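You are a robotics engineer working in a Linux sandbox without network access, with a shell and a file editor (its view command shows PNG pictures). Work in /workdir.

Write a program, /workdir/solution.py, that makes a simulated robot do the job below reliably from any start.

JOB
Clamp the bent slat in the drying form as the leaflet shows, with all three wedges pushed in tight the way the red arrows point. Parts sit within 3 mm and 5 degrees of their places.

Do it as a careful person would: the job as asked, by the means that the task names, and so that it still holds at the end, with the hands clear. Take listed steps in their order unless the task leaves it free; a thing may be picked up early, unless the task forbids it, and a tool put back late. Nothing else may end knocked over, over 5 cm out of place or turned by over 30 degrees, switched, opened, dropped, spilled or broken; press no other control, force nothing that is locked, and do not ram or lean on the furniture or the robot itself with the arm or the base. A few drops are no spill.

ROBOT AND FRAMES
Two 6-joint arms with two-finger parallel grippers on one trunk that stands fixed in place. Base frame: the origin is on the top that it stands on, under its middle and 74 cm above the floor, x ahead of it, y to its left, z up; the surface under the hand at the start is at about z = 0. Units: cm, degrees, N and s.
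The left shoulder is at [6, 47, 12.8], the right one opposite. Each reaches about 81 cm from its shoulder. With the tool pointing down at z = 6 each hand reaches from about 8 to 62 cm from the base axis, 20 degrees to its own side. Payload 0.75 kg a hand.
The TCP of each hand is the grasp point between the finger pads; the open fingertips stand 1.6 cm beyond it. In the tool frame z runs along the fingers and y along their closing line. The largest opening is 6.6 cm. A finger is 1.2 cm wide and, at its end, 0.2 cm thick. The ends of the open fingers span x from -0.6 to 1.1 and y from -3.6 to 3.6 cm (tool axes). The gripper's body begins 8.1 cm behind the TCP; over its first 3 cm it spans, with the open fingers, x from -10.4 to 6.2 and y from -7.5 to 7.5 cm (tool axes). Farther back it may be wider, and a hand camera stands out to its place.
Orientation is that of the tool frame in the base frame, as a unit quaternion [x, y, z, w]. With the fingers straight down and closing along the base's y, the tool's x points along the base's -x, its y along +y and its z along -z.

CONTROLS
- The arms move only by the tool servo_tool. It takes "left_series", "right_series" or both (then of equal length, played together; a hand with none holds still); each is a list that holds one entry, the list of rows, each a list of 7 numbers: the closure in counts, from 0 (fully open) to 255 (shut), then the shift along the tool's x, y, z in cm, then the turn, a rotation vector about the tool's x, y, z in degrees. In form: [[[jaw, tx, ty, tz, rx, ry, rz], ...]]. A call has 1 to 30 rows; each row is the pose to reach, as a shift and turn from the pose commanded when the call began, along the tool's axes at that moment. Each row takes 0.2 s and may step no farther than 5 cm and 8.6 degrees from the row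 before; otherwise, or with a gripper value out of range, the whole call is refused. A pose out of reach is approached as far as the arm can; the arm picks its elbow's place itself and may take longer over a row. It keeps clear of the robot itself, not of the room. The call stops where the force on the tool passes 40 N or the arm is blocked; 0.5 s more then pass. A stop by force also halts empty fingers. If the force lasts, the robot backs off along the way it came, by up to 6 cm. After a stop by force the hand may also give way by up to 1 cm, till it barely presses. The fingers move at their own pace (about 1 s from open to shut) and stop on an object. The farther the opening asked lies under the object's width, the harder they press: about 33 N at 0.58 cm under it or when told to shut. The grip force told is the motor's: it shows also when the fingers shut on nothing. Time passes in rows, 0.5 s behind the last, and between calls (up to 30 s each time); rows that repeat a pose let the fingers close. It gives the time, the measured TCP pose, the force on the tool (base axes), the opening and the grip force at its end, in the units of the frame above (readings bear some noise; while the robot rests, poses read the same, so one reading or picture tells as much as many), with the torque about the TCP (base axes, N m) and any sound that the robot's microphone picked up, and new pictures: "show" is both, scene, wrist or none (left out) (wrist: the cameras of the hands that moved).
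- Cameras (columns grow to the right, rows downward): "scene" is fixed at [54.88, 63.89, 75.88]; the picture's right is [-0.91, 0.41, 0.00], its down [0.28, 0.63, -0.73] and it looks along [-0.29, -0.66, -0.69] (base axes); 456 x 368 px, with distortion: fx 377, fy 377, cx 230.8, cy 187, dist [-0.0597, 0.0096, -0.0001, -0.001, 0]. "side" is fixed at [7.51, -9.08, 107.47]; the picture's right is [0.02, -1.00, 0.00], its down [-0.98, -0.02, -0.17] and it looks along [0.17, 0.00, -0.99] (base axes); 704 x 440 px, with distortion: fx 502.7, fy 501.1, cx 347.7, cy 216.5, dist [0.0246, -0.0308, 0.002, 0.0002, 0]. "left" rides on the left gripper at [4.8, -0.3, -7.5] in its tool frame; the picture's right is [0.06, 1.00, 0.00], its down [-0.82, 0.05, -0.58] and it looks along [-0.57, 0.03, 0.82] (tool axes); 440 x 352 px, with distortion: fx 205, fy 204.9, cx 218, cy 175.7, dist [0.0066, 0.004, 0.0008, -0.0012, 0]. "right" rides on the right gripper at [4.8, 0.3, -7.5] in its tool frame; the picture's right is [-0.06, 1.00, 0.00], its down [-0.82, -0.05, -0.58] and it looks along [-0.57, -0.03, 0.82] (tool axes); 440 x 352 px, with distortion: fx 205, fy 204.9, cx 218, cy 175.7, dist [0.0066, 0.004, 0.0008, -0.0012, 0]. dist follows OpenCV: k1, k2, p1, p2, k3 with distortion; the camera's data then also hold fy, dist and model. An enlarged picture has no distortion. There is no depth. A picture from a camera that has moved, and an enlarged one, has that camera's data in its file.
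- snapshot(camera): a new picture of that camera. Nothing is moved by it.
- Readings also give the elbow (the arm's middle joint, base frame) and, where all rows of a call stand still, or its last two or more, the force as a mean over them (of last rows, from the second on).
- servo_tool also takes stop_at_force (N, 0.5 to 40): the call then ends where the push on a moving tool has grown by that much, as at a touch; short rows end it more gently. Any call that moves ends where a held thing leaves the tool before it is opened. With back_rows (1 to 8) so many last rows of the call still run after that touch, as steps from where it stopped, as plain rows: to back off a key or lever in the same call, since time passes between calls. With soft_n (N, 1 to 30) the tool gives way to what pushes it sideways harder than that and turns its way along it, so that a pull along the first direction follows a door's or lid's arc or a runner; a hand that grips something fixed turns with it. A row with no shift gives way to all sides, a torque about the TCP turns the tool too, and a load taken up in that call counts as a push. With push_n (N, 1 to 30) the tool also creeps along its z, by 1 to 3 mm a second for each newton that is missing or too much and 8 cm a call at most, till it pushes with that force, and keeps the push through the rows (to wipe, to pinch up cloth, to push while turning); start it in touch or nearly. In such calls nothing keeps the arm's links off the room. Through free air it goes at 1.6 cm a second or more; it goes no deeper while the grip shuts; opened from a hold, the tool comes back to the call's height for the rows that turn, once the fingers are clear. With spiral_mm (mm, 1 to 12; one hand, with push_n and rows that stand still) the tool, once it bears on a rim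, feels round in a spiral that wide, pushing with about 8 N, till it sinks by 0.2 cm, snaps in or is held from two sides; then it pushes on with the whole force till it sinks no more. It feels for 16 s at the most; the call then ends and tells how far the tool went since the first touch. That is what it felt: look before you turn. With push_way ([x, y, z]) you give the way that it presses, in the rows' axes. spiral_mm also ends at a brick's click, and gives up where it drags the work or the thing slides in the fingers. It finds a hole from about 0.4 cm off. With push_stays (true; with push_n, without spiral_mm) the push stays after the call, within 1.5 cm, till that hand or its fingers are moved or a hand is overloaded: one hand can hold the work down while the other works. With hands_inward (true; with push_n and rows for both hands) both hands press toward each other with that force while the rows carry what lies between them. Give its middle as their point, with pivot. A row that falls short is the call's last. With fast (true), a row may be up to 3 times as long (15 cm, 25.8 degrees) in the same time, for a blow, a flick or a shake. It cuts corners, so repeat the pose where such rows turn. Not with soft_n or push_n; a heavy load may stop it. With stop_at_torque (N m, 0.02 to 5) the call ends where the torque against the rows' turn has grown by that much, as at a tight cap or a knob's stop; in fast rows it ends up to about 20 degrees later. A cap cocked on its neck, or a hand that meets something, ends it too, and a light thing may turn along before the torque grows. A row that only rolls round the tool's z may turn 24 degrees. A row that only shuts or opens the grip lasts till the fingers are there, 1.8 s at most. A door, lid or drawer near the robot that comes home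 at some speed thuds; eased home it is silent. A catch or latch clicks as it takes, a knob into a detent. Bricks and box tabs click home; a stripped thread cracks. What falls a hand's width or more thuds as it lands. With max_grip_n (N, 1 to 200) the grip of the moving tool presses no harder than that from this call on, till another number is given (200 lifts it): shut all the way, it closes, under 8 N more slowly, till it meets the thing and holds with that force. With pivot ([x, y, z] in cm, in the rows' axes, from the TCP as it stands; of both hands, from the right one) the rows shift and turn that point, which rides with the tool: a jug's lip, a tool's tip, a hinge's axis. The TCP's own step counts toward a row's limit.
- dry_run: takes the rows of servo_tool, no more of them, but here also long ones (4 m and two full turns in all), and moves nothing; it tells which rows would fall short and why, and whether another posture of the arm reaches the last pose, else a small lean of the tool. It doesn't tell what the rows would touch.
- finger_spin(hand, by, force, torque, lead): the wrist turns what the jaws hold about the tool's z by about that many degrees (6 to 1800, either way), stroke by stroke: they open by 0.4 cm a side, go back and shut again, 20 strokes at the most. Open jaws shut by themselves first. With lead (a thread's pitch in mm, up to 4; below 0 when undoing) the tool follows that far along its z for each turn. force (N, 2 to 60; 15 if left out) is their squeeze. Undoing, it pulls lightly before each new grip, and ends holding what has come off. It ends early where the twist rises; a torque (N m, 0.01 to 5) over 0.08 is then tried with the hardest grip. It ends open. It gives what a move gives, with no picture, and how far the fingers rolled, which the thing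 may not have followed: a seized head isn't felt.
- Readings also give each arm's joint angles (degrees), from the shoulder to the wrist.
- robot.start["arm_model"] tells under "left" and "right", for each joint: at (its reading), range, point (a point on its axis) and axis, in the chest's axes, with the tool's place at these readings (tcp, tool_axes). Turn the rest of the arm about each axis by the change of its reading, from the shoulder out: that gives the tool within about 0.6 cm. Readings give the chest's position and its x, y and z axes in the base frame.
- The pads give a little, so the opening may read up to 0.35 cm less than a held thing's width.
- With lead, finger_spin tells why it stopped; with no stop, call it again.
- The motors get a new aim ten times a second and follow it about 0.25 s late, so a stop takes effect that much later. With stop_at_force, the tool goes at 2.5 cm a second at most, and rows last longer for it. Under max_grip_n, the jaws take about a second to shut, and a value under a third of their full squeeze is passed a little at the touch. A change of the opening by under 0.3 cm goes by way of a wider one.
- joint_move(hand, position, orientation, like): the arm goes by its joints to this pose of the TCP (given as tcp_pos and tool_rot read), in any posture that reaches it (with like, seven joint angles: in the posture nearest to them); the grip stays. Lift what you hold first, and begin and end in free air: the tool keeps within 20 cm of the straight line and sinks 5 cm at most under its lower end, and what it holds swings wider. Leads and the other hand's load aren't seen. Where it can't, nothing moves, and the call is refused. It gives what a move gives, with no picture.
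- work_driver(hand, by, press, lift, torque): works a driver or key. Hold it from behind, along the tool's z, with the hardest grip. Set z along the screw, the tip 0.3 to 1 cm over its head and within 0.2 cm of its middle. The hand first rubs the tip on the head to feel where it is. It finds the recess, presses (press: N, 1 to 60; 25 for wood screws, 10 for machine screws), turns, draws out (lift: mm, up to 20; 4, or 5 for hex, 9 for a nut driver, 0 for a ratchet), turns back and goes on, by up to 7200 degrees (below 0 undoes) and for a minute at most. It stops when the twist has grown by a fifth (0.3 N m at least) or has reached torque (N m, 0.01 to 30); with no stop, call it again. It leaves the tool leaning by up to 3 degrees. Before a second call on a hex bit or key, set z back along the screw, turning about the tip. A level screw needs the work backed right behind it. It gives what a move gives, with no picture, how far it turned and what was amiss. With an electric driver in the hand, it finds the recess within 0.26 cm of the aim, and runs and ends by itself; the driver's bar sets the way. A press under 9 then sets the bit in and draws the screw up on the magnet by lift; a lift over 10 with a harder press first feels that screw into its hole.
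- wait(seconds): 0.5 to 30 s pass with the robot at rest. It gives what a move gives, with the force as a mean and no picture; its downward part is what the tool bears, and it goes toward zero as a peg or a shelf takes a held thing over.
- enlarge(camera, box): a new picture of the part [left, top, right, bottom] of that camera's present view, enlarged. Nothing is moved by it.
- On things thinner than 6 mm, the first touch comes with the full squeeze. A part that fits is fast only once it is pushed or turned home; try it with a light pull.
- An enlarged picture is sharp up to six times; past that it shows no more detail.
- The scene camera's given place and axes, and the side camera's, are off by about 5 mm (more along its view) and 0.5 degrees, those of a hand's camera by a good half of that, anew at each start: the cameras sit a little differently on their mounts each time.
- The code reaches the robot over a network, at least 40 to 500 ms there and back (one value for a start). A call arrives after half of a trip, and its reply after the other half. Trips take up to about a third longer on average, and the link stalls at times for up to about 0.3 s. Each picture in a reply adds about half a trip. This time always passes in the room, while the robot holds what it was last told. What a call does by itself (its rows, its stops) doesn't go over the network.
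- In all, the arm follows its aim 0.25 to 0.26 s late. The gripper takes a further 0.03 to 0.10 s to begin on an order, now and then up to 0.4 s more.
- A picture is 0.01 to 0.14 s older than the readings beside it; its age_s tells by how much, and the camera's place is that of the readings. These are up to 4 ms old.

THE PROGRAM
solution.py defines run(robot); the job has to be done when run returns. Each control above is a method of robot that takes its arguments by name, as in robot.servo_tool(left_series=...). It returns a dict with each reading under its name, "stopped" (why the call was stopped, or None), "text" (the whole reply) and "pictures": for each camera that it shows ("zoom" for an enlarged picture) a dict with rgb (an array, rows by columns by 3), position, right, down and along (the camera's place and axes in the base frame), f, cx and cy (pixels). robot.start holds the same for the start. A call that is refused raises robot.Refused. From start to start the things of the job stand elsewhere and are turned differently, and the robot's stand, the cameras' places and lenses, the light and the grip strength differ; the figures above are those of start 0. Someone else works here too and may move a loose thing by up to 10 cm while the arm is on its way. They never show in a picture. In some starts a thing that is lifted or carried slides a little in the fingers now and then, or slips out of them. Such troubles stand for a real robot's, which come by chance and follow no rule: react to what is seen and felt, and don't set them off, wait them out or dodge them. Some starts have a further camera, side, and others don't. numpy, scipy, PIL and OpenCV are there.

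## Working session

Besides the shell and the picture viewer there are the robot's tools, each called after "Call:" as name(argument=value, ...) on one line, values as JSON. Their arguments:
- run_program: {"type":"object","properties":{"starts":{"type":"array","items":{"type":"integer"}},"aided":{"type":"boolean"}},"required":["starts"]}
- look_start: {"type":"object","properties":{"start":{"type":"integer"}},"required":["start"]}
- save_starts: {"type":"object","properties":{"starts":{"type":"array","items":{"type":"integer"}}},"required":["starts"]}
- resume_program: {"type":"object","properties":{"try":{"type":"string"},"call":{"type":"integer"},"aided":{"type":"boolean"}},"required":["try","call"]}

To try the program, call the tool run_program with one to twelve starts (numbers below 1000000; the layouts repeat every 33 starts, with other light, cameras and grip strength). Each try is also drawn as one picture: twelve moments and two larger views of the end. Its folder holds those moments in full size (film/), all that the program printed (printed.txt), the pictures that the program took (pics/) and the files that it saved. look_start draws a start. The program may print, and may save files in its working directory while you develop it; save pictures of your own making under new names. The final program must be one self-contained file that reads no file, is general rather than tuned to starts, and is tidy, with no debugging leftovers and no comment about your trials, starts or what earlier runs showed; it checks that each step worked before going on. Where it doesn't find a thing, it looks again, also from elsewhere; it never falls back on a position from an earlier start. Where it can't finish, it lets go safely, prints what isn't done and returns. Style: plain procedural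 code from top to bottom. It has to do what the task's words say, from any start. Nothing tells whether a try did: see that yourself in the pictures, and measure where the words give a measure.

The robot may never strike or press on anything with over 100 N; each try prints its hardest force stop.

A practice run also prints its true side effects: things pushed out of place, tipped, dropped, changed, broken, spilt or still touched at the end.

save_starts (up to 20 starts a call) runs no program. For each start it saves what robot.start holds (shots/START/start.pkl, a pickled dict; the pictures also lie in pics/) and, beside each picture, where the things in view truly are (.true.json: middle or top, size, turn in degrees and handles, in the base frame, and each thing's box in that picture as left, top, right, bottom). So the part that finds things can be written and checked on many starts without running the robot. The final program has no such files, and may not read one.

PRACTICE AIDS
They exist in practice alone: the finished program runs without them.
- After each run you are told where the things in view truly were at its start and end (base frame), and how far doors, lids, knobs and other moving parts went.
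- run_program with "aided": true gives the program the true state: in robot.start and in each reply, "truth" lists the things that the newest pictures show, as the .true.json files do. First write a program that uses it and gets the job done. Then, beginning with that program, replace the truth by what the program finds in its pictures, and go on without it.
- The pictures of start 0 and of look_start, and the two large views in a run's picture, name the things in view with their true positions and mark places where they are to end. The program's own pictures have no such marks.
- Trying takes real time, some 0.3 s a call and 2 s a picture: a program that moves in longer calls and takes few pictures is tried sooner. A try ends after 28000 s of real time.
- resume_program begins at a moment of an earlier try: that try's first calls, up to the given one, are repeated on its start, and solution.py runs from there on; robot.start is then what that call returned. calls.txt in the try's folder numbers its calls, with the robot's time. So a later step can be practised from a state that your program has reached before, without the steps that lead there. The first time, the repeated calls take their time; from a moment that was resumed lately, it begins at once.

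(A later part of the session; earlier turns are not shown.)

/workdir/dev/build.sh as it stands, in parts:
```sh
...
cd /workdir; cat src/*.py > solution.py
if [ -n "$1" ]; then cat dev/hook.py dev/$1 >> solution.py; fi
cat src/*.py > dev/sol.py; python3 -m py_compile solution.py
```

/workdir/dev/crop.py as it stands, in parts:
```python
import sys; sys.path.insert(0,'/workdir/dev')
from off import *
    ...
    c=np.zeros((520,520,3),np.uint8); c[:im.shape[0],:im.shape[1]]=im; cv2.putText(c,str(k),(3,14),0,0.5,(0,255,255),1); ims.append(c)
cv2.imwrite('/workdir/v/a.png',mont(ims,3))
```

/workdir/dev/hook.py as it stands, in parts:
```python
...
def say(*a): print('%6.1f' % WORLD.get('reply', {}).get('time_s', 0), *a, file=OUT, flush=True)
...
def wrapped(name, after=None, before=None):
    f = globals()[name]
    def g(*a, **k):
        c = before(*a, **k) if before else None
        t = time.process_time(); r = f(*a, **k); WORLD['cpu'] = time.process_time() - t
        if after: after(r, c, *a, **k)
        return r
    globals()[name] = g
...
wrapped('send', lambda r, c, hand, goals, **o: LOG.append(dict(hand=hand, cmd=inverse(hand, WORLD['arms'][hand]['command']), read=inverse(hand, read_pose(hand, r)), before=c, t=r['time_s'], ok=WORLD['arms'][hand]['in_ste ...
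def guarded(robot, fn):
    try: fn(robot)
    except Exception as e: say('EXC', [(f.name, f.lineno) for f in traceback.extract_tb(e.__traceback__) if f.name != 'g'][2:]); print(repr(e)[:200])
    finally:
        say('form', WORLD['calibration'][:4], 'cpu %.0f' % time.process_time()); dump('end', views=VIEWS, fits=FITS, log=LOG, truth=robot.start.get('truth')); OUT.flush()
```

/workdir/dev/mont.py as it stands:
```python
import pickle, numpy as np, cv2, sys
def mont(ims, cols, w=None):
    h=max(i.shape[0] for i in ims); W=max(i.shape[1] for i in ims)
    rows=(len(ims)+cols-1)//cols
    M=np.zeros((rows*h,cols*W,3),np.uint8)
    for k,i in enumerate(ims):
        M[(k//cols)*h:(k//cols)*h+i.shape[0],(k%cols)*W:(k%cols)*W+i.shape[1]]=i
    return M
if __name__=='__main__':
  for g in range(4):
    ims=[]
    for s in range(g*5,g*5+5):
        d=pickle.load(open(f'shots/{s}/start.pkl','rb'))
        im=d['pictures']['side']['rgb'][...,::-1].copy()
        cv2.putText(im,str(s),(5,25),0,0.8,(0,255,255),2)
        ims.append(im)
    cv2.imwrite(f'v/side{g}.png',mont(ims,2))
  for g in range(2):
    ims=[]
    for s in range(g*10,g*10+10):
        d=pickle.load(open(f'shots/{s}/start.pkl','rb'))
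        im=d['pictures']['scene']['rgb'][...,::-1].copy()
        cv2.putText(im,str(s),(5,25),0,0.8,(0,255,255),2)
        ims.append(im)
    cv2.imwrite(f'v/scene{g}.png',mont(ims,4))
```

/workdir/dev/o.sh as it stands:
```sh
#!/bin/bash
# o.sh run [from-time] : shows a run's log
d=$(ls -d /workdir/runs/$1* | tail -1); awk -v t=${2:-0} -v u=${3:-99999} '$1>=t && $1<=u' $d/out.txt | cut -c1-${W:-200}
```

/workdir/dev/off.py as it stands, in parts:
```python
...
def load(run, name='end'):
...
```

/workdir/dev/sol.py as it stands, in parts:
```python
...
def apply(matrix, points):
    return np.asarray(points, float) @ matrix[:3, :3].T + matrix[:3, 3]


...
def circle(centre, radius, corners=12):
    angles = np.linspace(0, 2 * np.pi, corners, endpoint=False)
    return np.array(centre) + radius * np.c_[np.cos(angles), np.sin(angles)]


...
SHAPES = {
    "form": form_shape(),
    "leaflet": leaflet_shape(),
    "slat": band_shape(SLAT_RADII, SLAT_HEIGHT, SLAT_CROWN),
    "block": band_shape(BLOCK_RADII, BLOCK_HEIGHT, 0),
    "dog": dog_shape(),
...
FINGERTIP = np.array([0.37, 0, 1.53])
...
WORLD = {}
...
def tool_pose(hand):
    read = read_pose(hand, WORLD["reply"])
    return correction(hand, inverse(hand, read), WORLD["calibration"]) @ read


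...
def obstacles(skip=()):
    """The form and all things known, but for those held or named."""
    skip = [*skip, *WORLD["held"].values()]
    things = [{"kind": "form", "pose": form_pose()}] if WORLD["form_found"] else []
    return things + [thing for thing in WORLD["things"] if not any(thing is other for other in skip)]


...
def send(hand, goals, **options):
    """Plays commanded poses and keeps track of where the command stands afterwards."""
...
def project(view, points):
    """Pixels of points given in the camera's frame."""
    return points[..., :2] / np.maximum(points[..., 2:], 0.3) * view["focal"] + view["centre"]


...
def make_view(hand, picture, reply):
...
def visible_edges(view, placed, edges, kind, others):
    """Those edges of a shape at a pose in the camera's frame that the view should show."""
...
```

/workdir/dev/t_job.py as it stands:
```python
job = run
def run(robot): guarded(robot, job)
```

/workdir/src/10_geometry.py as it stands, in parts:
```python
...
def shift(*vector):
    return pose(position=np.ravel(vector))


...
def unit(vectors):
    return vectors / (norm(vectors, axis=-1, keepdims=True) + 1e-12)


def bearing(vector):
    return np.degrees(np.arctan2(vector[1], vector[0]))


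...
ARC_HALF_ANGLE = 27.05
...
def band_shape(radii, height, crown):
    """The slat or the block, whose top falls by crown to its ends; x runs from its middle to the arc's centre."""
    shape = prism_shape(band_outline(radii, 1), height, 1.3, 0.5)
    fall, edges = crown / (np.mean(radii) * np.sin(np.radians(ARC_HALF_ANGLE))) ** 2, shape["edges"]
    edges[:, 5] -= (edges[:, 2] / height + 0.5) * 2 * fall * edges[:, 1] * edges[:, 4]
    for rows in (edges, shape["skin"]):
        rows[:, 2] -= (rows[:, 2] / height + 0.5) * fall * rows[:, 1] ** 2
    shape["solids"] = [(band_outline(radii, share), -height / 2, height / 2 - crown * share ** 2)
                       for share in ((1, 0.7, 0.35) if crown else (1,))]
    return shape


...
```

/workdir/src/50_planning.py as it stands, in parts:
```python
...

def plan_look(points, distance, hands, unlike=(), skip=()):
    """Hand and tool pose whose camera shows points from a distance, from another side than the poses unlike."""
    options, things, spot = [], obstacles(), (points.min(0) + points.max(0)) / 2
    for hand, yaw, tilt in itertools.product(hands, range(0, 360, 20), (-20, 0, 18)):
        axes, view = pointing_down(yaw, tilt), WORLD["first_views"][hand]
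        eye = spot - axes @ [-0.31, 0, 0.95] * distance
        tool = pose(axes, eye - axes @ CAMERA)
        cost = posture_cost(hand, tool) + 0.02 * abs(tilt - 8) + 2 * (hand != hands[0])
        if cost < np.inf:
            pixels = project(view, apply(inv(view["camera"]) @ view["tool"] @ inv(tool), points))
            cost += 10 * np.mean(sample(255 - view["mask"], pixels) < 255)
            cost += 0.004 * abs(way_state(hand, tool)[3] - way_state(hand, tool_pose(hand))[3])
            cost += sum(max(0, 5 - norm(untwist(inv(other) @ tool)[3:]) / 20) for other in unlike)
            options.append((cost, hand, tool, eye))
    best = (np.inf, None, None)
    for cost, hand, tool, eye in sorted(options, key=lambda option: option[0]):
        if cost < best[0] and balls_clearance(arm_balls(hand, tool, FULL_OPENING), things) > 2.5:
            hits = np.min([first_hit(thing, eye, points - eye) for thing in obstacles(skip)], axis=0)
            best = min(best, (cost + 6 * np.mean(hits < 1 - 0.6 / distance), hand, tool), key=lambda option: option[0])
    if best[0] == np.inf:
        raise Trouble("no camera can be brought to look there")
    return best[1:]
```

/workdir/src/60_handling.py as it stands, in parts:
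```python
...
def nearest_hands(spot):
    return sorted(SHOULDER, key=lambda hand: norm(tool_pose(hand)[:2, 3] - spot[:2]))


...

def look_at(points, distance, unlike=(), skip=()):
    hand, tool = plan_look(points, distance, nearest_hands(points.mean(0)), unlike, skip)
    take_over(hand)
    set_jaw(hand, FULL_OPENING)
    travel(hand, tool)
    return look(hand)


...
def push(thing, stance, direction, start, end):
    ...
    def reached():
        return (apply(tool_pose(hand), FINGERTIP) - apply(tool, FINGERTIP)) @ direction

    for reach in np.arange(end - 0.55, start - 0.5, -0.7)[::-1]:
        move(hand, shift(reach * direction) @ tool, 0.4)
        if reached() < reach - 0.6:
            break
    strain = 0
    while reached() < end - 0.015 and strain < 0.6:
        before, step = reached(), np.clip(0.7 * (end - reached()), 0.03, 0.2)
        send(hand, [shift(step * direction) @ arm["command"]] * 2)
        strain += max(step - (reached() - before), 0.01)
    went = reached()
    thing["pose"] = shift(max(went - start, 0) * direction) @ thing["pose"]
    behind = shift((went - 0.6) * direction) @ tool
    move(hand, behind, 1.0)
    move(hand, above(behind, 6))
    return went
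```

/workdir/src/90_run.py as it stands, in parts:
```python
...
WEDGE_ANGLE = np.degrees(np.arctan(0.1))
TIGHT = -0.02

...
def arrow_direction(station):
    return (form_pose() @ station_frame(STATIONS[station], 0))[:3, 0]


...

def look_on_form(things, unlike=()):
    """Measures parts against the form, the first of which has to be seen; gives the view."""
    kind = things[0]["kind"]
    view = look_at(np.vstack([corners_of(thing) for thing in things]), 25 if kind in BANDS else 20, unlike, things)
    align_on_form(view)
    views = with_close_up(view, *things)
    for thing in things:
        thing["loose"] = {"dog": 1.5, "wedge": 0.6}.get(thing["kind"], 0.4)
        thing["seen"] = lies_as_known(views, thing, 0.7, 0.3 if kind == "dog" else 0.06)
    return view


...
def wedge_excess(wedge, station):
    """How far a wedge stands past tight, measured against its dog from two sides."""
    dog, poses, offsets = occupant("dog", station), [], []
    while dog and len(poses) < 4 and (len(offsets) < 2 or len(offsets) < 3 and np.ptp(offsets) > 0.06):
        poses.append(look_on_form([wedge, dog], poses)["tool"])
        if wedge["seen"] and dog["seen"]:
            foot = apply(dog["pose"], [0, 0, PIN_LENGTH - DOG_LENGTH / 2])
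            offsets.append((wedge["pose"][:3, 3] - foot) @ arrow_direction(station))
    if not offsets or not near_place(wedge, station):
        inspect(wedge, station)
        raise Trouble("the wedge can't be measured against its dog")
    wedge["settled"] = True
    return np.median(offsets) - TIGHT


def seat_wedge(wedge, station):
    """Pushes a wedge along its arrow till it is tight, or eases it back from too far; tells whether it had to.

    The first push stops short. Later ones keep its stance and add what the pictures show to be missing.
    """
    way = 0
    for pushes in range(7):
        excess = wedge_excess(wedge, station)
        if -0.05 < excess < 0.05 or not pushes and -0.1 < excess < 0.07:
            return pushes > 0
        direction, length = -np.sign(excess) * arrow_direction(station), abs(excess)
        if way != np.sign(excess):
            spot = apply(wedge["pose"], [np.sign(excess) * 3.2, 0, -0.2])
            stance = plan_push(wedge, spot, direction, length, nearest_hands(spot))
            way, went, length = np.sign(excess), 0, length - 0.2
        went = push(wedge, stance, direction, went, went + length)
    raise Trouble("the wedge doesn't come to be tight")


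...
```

```bash
cd /workdir && W=190 dev/o.sh 019_start7 85 | head -24; W=150 dev/o.sh 019_start6 | grep -E "offset|EXCESS|PUSHED|ERROR|STEP w" | cut -c1-150; cat runs/019_start7/calls.txt | tail -22 | cut -c1-200
```

```text
  90.6   search stand [2, 6, 7, 8] ['[ 35.18 -24.89   1.17] yaw 0.4 tilt 0.4 t0.80'] cpu 2.8
  90.6   search slat [2, 6, 7, 8] ['[35.42 24.21  2.65] yaw -82.6 tilt 0.2 t0.73'] cpu 1.5
  90.6   search block [2, 6, 7, 8] ['[42.61 37.27  1.45] yaw 73.4 tilt 0.5 t0.74'] cpu 1.7
  90.6   search wedge [2, 6, 7, 8] ['[ 28.59 -37.13   2.03] yaw -26.1 tilt 0.2 t0.78', '[ 38.23 -42.13   1.96] yaw -113.4 tilt 0.2 t0.78', '[ 18.73 -25.     1.98] yaw 24.9 tilt 0.2 t0.71'] c
  90.6   search dog [2, 6, 7, 8] ['[ 24.64 -15.77   3.65] yaw 43.2 tilt 0.3 t0.73', '[ 19.21 -11.19   3.76] yaw -147.4 tilt 0.1 t0.63', '[48.54 -4.33  3.76] yaw -129.3 tilt 0.3 t0.60'] cpu 3
  90.6 STEP slat None
  90.6   plan slat [35.42 24.21  2.65] cost 1.0 left 7 True cpu 0.6
  90.6  PICK slat left [36.14 24.31  4.29] yaw -172.6 tilt 14.0 -> [33.35 -0.67  6.73] yaw -89.5 tilt 14.0
 109.5    lies slat True v[21] share 0.90 n 86 change [-0.03 -0.05  0.02  0.    0.01  0.36]
 113.7    lies slat True v[22] share 0.95 n 92 change [-0.01  0.06 -0.   -0.05 -0.    0.03]
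 121.8  pick slat True opening 1.12
 124.8     send left {} moved [-0.82 -5.66  7.13] F [5.9, -4.4, 0.2] stopped in row 9 (left hand): the held thing left the tool; the commanded pose is now the measured one []
 124.8 PRINT trouble: the left arm was stopped on its way: stopped in row 9 (left hand): the held thing left the tool; the commanded pose is now the measured one
 124.8  let go left [-0.15 20.11 13.13] yaw -64.4 tilt 0.7 F [5.9, -4.4, 0.2]
 142.3   search slat [23, 24] ['[30.07 28.32  0.58] yaw -148.6 tilt 83.7 t0.53'] cpu 0.6
 142.3 STEP slat None
 142.3   plan slat [30.07 28.32  0.58] cost inf None None True cpu 0.2
 142.3   plan slat [30.07 28.32  0.58] cost inf None None True cpu 0.2
 142.3 PRINT trouble: there is no way to grip the slat and bring it to its place
 142.3 STEP slat None
 142.3   plan slat [30.07 28.32  0.58] cost inf None None True cpu 0.2
 142.3   plan slat [30.07 28.32  0.58] cost inf None None True cpu 0.2
 142.3 PRINT trouble: there is no way to grip the slat and bring it to its place
 142.3 STEP slat None
 182.3  ERROR slat None [-1.52  0.5   0.17 -0.15 -0.07 -0.74]
 204.3  PUSHED slat from 0.00 to 1.82 went 1.324
 209.4  ERROR slat None [-0.02  0.24 -0.01  0.03 -0.18 -0.63]
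 258.4  ERROR block None [-3.04  0.21 -0.12 -0.05 -0.56 -0.65]
 283.8  PUSHED block from 0.00 to 3.34 went 2.830
 289.0  ERROR block None [-0.1   0.12 -0.02 -0.05 -0.45 -0.2 ]
 343.9  ERROR dog 0 [ 0.03  0.15 -0.11 -0.29  0.31 -0.  ]
 396.1  ERROR dog 1 [ 0.04  0.17 -0.1  -0.08  0.38 -0.  ]
 441.2  ERROR dog 2 [ 0.1   0.   -0.17 -0.01 -0.33 -0.  ]
 441.2 STEP wedge 0
 483.6   offset 0 -1.815 right w [-1.67  0.02 -0.15 -0.2  -0.26 -0.59] d [ 0.01  0.18 -0.13 -0.5   0.23] view -17
 494.9   offset 0 -1.811 left w [-1.79 -0.06 -0.15  0.09 -0.17 -0.45] d [ 0.02  0.02 -0.13  0.12  0.43] view -109
 494.9  EXCESS 0 -1.793
 521.4  PUSHED wedge from 0.00 to 1.59 went 1.646
 527.1   offset 0 -0.104 left w [-0.22  0.05 -0.15  0.63 -0.2  -0.26] d [-0.05 -0.08 -0.13 -0.1   0.75] view -169
 535.4   offset 0 -0.134 left w [-0.18  0.18 -0.14  0.59 -0.17 -0.33] d [-0.18  0.01 -0.15  0.63  0.38] view 91
 535.4  EXCESS 0 -0.099
 556.4  PUSHED wedge from 1.65 to 1.74 went 1.813
 562.0   offset 0 0.022 left w [-0.04  0.02 -0.16  0.74 -0.2  -0.23] d [-0.01 -0.05 -0.16 -0.04  0.56] view -168
 570.2   offset 0 -0.010 left w [-0.03  0.2  -0.14  0.7  -0.17 -0.33] d [-0.17  0.05 -0.18  0.42  0.24] view 91
 570.2  EXCESS 0 0.026
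 570.2 STEP wedge 1
 622.7   offset 1 -1.830 right w [-1.62  0.07 -0.12  0.16 -0.26  0.08] d [-0.02  0.21 -0.12 -0.45  0.32] view -14
 631.8   offset 1 -1.827 right w [-1.8   0.07 -0.11  0.17 -0.25 -0.19] d [-0.08  0.01 -0.13  0.27  0.18] view 107
 631.8  EXCESS 1 -1.808
 660.9  PUSHED wedge from 0.00 to 1.61 went 1.603
 665.3   offset 1 -0.001 right w [ 0.2   0.15 -0.1  -0.08 -0.3  -0.08] d [-0.1   0.2  -0.12 -0.46 -0.1 ] view 6
 673.5   offset 1 0.091 right w [ 0.12  0.14 -0.09 -0.11 -0.26 -0.29] d [-0.11  0.01 -0.14 -0.02 -0.06] view 106
 686.1   offset 1 0.036 right w [ 0.13 -0.02 -0.09 -0.5   0.07 -0.03] d [ 0.11  0.06 -0.12 -0.14  0.59] view -95
 686.1  EXCESS 1 0.056
 712.0  PUSHED wedge from 0.00 to -0.14 went -0.116
 716.5   offset 1 0.051 left w [ 0.15  0.14 -0.08 -0.53  0.1  -0.11] d [-0.09  0.08 -0.13 -0.13  0.44] view -7
 724.4   offset 1 0.061 left w [ 0.12 -0.04 -0.11 -0.76  0.21 -0.08] d [ 0.13  0.02 -0.14  0.2   0.32] view -106
 724.4  EXCESS 1 0.076
 748.8  PUSHED wedge from -0.12 to -0.04 went 0.002
 753.4   offset 1 -0.087 left w [-0.02  0.12 -0.1  -0.78  0.24 -0.11] d [-0.05  0.05 -0.14  0.2   0.05] view -7
 761.3   offset 1 -0.048 left w [-0.02 -0.06 -0.13 -0.81  0.15 -0.25] d [ 0.14 -0.01 -0.14  0.13  0.41] view -105
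 761.3  EXCESS 1 -0.047
 761.3 STEP wedge 2
 814.5   offset 2 -1.758 right w [-1.83  0.    0.05 -0.16 -0.11  0.84] d [ 0.04 -0.13 -0.17  0.07  0.07] view 169
 823.5   offset 2 -1.850 right w [-1.75  0.01  0.02 -0.14 -0.14  0.54] d [ 0.08  0.07 -0.16 -0.17  0.32] view -72
 831.5   offset 2 -1.868 right w [-1.77  0.03  0.   -0.12 -0.18  0.67] d [-0.06  0.01 -0.16  0.11  0.77] view 29
 831.5  EXCESS 2 -1.830
 867.4  PUSHED wedge from 0.00 to 1.63 went 1.619
 872.7   offset 2 0.046 right w [ 0.19  0.14 -0.01 -0.25  0.21 -0.07] d [-0.07  0.07 -0.16 -0.24 -0.02] view -12
 881.0   offset 2 0.096 right w [ 0.17  0.05 -0.04 -0.32  0.37 -0.2 ] d [ 0.04  0.02 -0.15 -0.05  0.24] view -111
 881.0  EXCESS 2 0.091
 903.6  PUSHED wedge from 0.00 to -0.11 went -0.062
 909.8   offset 2 0.068 right w [ 0.21  0.08 -0.04 -0.03  0.58 -0.86] d [-0.06  0.06 -0.15 -0.2   0.08] view -11
 918.1   offset 2 0.089 right w [ 0.16  0.03 -0.07 -0.17  0.6  -0.29] d [ 0.04  0.02 -0.14 -0.08  0.2 ] view -112
 918.1  EXCESS 2 0.099
 939.8  PUSHED wedge from -0.06 to 0.04 went 0.077
 945.8   offset 2 0.017 right w [ 0.12  0.07 -0.07  0.1   0.62 -0.72] d [-0.03  0.03 -0.14 -0.23  0.1 ] view -11
 953.9   offset 2 0.034 right w [ 0.06  0.03 -0.09 -0.09  0.46 -0.4 ] d [ 0.05 -0.02 -0.14 -0.06  0.33] view -112
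 953.9  EXCESS 2 0.045
 960.1  ERROR slat None [ 0.01  0.23 -0.    0.16 -0.18 -0.41]
 963.7  ERROR block None [-0.13  0.03 -0.02  0.02 -0.47 -0.03]
 968.0  ERROR dog 0 [ 0.02  0.22 -0.12 -0.15  0.41 -0.  ]
 972.8  ERROR dog 1 [ 0.01  0.14 -0.07 -0.25  0.51 -0.  ]
 977.6  ERROR dog 2 [-0.02  0.04 -0.12 -0.18  0.15  0.  ]
 977.6 STEP wedge 0
 982.7   offset 0 0.013 right w [ 0.18  0.13 -0.13  0.45 -0.37 -0.16] d [-0.    0.2  -0.11 -0.26  0.31] view -17
 993.5   offset 0 0.017 left w [ 0.05 -0.   -0.15  0.29 -0.19 -0.26] d [ 0.04  0.02 -0.12  0.12  0.43] view -109
 993.5  EXCESS 0 0.035
 993.5 STEP wedge 1
 999.0   offset 1 -0.053 left w [-0.1  -0.08 -0.14 -0.69  0.31 -0.32] d [ 0.1  -0.08 -0.08  0.07  0.35] view -125
1008.2   offset 1 -0.093 left w [-0.02  0.12 -0.12 -0.71  0.34 -0.2 ] d [-0.1   0.05 -0.1   0.05  0.23] view -7
1008.2  EXCESS 1 -0.053
1008.2 STEP wedge 2
1019.9   offset 2 0.019 right w [ 0.08  0.03 -0.11 -0.05  0.34 -0.54] d [ 0.03  0.   -0.11 -0.12  0.35] view -92
1027.9   offset 2 0.043 right w [-0.01  0.08 -0.1  -0.11  0.29 -0.24] d [-0.   -0.12 -0.11 -0.23  0.31] view 168
1027.9  EXCESS 2 0.051
45 106.2 s servo_tool
46 109.5 s servo_tool
47 109.8 s snapshot
48 112.1 s servo_tool
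49 113.7 s servo_tool
50 114.0 s snapshot
51 116.2 s servo_tool
52 117.2 s servo_tool
53 118.2 s servo_tool
54 120.0 s servo_tool
55 121.8 s servo_tool
56 124.8 s servo_tool
57 126.4 s servo_tool
58 129.0 s servo_tool
59 131.8 s servo_tool
60 132.8 s joint_move
61 135.2 s servo_tool
62 135.5 s snapshot
63 137.4 s servo_tool
64 142.3 s servo_tool
65 142.6 s snapshot
66 154.2 s servo_tool
```

View /workdir/runs/019_start7/film.png

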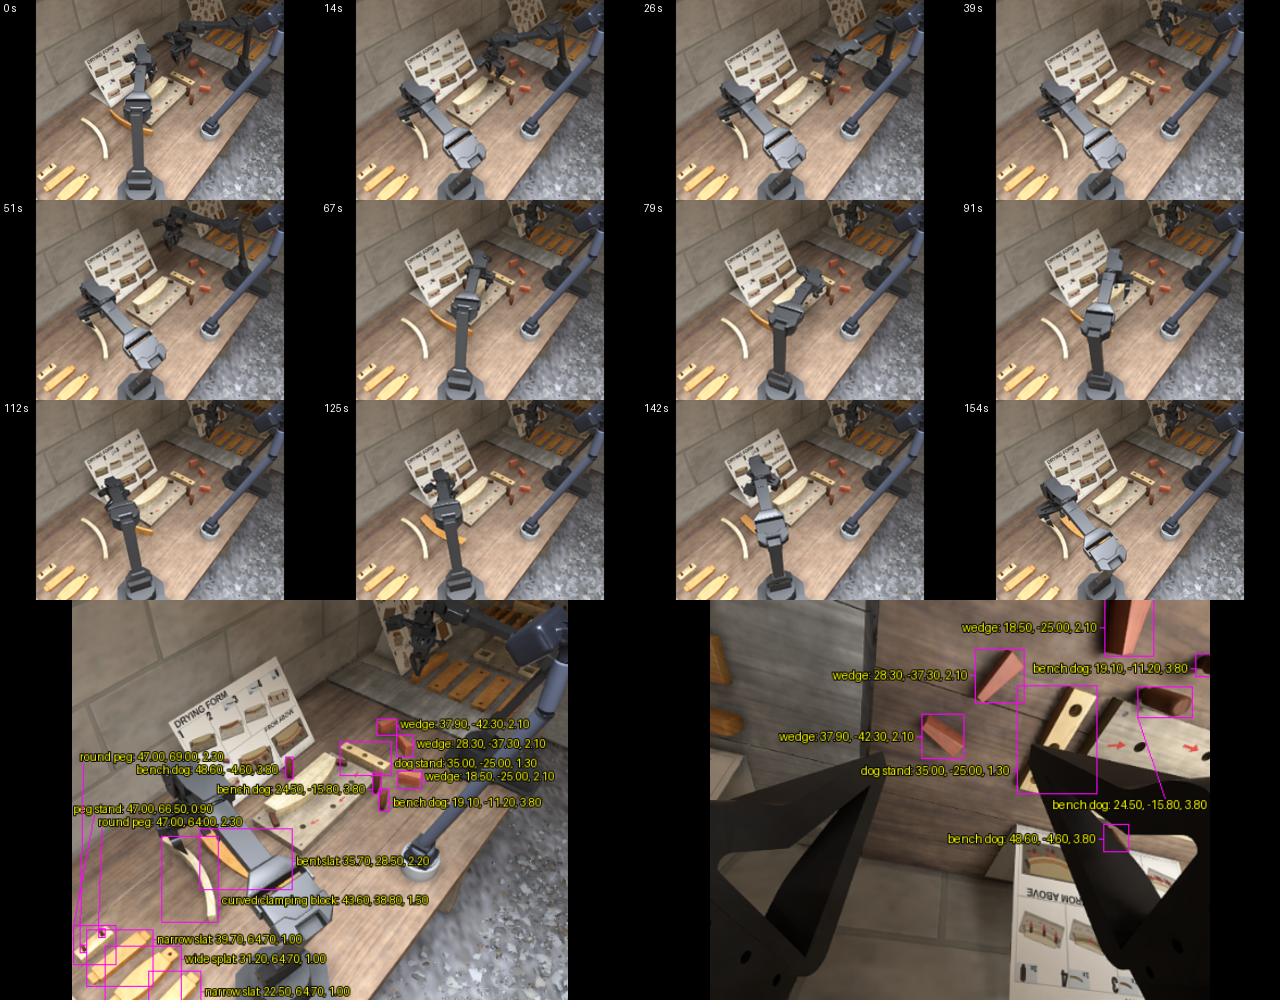

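```bash
cd /workdir && cat dev/crop.py; W=170 dev/o.sh 019_start9 | grep -E "slat|block" | cut -c1-170 | head -24; python3 - <<'E'
import sys; sys.path.insert(0,'/workdir/dev')
from off import *
ims=[]
for run,ids in (('019_start6',None),('019_start9',None)):
    d=pickle.load(open(f'/workdir/runs/{run}/end.pkl','rb')); WORLD.update(d['W'])
    last={}
    for kind,pl,share,n in d['fits']:
        if kind=='slat' and len(pl)==1 and share>0.7: last[pl[0][0]]=pl[0][1]
    for k,placed in last.items():
        hand,pic,rep=d['views'][k]; v=make_view(hand,pic,rep); f=v['focal']; M=np.array([[f[0],0,pic['cx']],[0,f[1],pic['cy']],[0,0,1]]); rgb=cv2.undistort(pic['rgb'],M,np.array(pic.get('dist',np.zeros(5)),float))
        for s in (1,-1):
            c=project(v,apply(placed,[[3.35,13.9*s,-0.5]]))[0]
            if 30<c[0]<410 and 30<c[1]<322 and v['mask'][int(c[1]),int(c[0])]==0:
                x0,y0=int(c[0])-30,int(c[1])-30; im=cv2.resize(np.uint8(255*(rgb[y0:y0+60,x0:x0+60,::-1]/255.)**0.75),None,fx=5,fy=5,interpolation=cv2.INTER_CUBIC)
                e=visible_edges(v,placed,SHAPES['slat']['edges'],'slat',())
                for u in project(v,apply(placed,e[:,:3])): cv2.circle(im,tuple(np.int32((u-[x0,y0]+0.5)*5*16-8)),20,(0,255,0),-1,cv2.LINE_AA,4)
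                cv2.putText(im,f'{run[-1]} v{k}',(3,14),0,0.5,(0,255,255),1); ims.append(im)
cv2.imwrite('/workdir/v/a.png',mont(ims[:15],5))
E
```

```text
import sys; sys.path.insert(0,'/workdir/dev')
from off import *
# crop.py run kind ids...
d,vs=load(sys.argv[1]); ims=[]
for a in sys.argv[2:]:
    k,x0,y0,x1,y1=map(int,a.split(','))
    im=np.uint8(255*(vs[k]['rgb'][y0:y1,x0:x1,::-1]/255.)**0.8); s=520/max(im.shape[:2]); im=cv2.resize(im,None,fx=s,fy=s,interpolation=cv2.INTER_CUBIC)
    c=np.zeros((520,520,3),np.uint8); c[:im.shape[0],:im.shape[1]]=im; cv2.putText(c,str(k),(3,14),0,0.5,(0,255,255),1); ims.append(c)
cv2.imwrite('/workdir/v/a.png',mont(ims,3))
  78.9   search slat [2, 6, 7, 8] ['[44.95 25.02  2.42] yaw -84.9 tilt 0.5 t0.72'] cpu 1.5
  78.9   search block [2, 6, 7, 8] ['[36.43 42.16  1.3 ] yaw 78.3 tilt 0.3 t0.72'] cpu 1.5
  78.9 STEP slat None
  78.9   plan slat [44.95 25.02  2.42] cost 1.2 left 7 True cpu 0.9
  78.9  PICK slat left [45.69 25.09  4.06] yaw -174.9 tilt 14.4 -> [32.75 -0.46  6.68] yaw -89.1 tilt 14.0
  97.0    lies slat True v[21] share 0.95 n 90 change [ 0.02 -0.1  -0.01 -0.    0.03  0.23]
 100.4    lies slat True v[22] share 0.95 n 82 change [-0.01  0.14 -0.03 -0.03  0.04 -0.18]
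 107.1  pick slat True opening 1.15
 129.3    lies slat True v[24] share 0.94 n 148 change [ 0.1   0.23  0.03  0.02  0.32 -0.57]
 129.3  ERROR slat None [-1.45  0.24  0.07 -0.1   0.14 -0.49]
 129.3  push slat left [31.54 -0.61  5.25] yaw -172.2 tilt 28.9 length 1.45
 149.4  PUSHED slat from 0.00 to 1.75 went 1.267
 154.1    lies slat True v[25] share 0.99 n 156 change [-0.02  0.23  0.01 -0.01  0.15 -0.6 ]
 154.1  ERROR slat None [-0.02  0.23  0.01 -0.01  0.15 -0.6 ]
 154.1 STEP block None
 154.1   plan block [36.43 42.16  1.3 ] cost 0.9 left 15 True cpu 0.7
 154.1  PICK block left [36.61 42.12  2.47] yaw 168.3 tilt 6.8 -> [29.67 -1.42  5.25] yaw 90.9 tilt 7.0
 160.1    lies block True v[26] share 0.97 n 89 change [ 0.06 -0.07 -0.06 -0.04  0.09  0.  ]
 163.7    lies block True v[27] share 0.98 n 90 change [ 0.01 -0.11 -0.08 -0.03  0.1   0.05]
 170.3  pick block True opening 1.92
 194.4    lies block True v[29] share 0.94 n 170 change [ 0.02  0.12 -0.11  0.12 -0.34  0.06]
 194.4  ERROR block None [-3.11  0.09  0.   -0.16 -0.58  0.03]
 194.4  push block left [27.9  -1.18  5.22] yaw -179.1 tilt 25.0 length 3.11
 215.3  PUSHED block from 0.00 to 3.41 went 2.882
```

View /workdir/v/a.png

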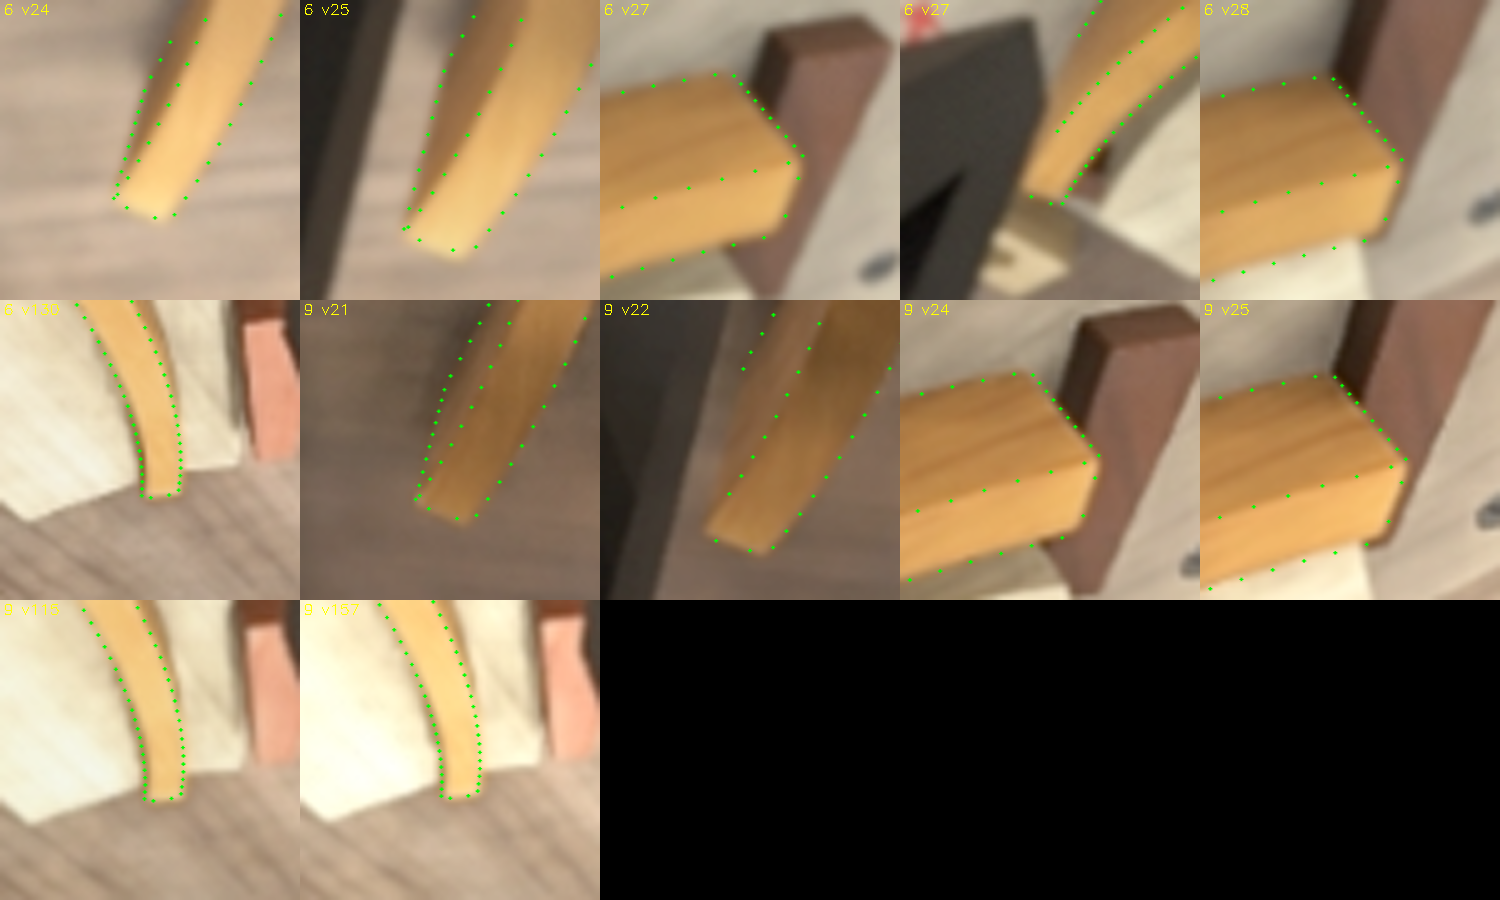

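```bash
cd /workdir && python3 - <<'E'
p='src/10_geometry.py'; s=open(p).read()
s=s.replace('''    fall, edges = crown / (np.mean(radii) * np.sin(np.radians(ARC_HALF_ANGLE))) ** 2, shape["edges"]
''','''    edges = shape["edges"] = np.repeat(shape["edges"], np.where(abs(shape["edges"][:, 3]) > 0.8, 4, 1), axis=0)
    fall = crown / (np.mean(radii) * np.sin(np.radians(ARC_HALF_ANGLE))) ** 2
''')
s=s.replace('''    """The slat or the block, whose top falls by crown to its ends; x runs from its middle to the arc's centre."""''',
'''    """The slat or the block, whose top falls by crown to its ends; x runs from its middle to the arc's centre.

    The ends count several times over, as they alone tell where it is along its own curve.
    """''')
open(p,'w').write(s)
p='src/50_planning.py'; s=open(p).read()
s=s.replace('''def plan_look(points, distance, hands, unlike=(), skip=()):
    """Hand and tool pose whose camera shows points from a distance, from another side than the poses unlike."""
    options, things, spot = [], obstacles(), (points.min(0) + points.max(0)) / 2
    for hand, yaw, tilt in itertools.product(hands, range(0, 360, 20), (-20, 0, 18)):''','''def plan_look(points, distance, hands, unlike, skip, facing):
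    """Hand and tool pose whose camera shows points from a distance, from another side than the poses unlike.

    With facing, a bearing, it looks that way at a slant.
    """
    options, things, spot = [], obstacles(), (points.min(0) + points.max(0)) / 2
    yaws, tilts = (range(0, 360, 20), (-20, 0, 18)) if facing is None else (facing + np.array([-7, 0, 7]), (-24, -14, -4))
    for hand, yaw, tilt in itertools.product(hands, yaws, tilts):''')
open(p,'w').write(s)
p='src/60_handling.py'; s=open(p).read()
s=s.replace('''def look_at(points, distance, unlike=(), skip=()):
    hand, tool = plan_look(points, distance, nearest_hands(points.mean(0)), unlike, skip)''','''def look_at(points, distance, unlike=(), skip=(), facing=None):
    hand, tool = plan_look(points, distance, nearest_hands(points.mean(0)), unlike, skip, facing)''')
s=s.replace('''np.clip(0.7 * (end - reached()), 0.03, 0.2)
        send(hand, [shift(step * direction) @ arm["command"]] * 2)''','''np.clip(0.55 * (end - reached()), 0.025, 0.2)
        send(hand, [shift(step * direction) @ arm["command"]] * 2)''')
open(p,'w').write(s)
p='src/90_run.py'; s=open(p).read()
s=s.replace('def look_on_form(things, unlike=()):','def look_on_form(things, unlike=(), facing=None):').replace('20, unlike, things)','20, unlike, things, facing)')
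s=s.replace('''look_on_form([wedge, dog], poses)["tool"])''','''look_on_form([wedge, dog], poses, bearing(arrow_direction(station)) - 90)["tool"])''')
s=s.replace('length - 0.2\n','length - 0.3\n').replace('TIGHT = -0.02','TIGHT = -0.03')
s=s.replace('if -0.05 < excess < 0.05 or not pushes and -0.1 < excess < 0.07:','if -0.05 < excess < 0.045 or not pushes and -0.09 < excess < 0.065:')
open(p,'w').write(s)
p='dev/hook.py'; s=open(p).read()
s=s.replace("def guarded","""CREEP = []
wrapped('send', lambda r, c, hand, goals, **o: len(goals) == 2 and goals[0] is goals[1] and CREEP.append('%.2f>%.2f' % (norm(goals[0][:3, 3] - c[0]), (apply(tool_pose(hand), FINGERTIP) - c[1]) @ unit(goals[0][:3, 3] - c[0]))), lambda hand, *a, **k: (WORLD['arms'][hand]['command'][:3, 3].copy(), apply(tool_pose(hand), FINGERTIP)))
wrapped('push', lambda *a: (say('  creep', *CREEP), CREEP.clear()))
def guarded""")
open(p,'w').write(s)
E
dev/build.sh t_job.py && echo ok
```

```text
ok
```

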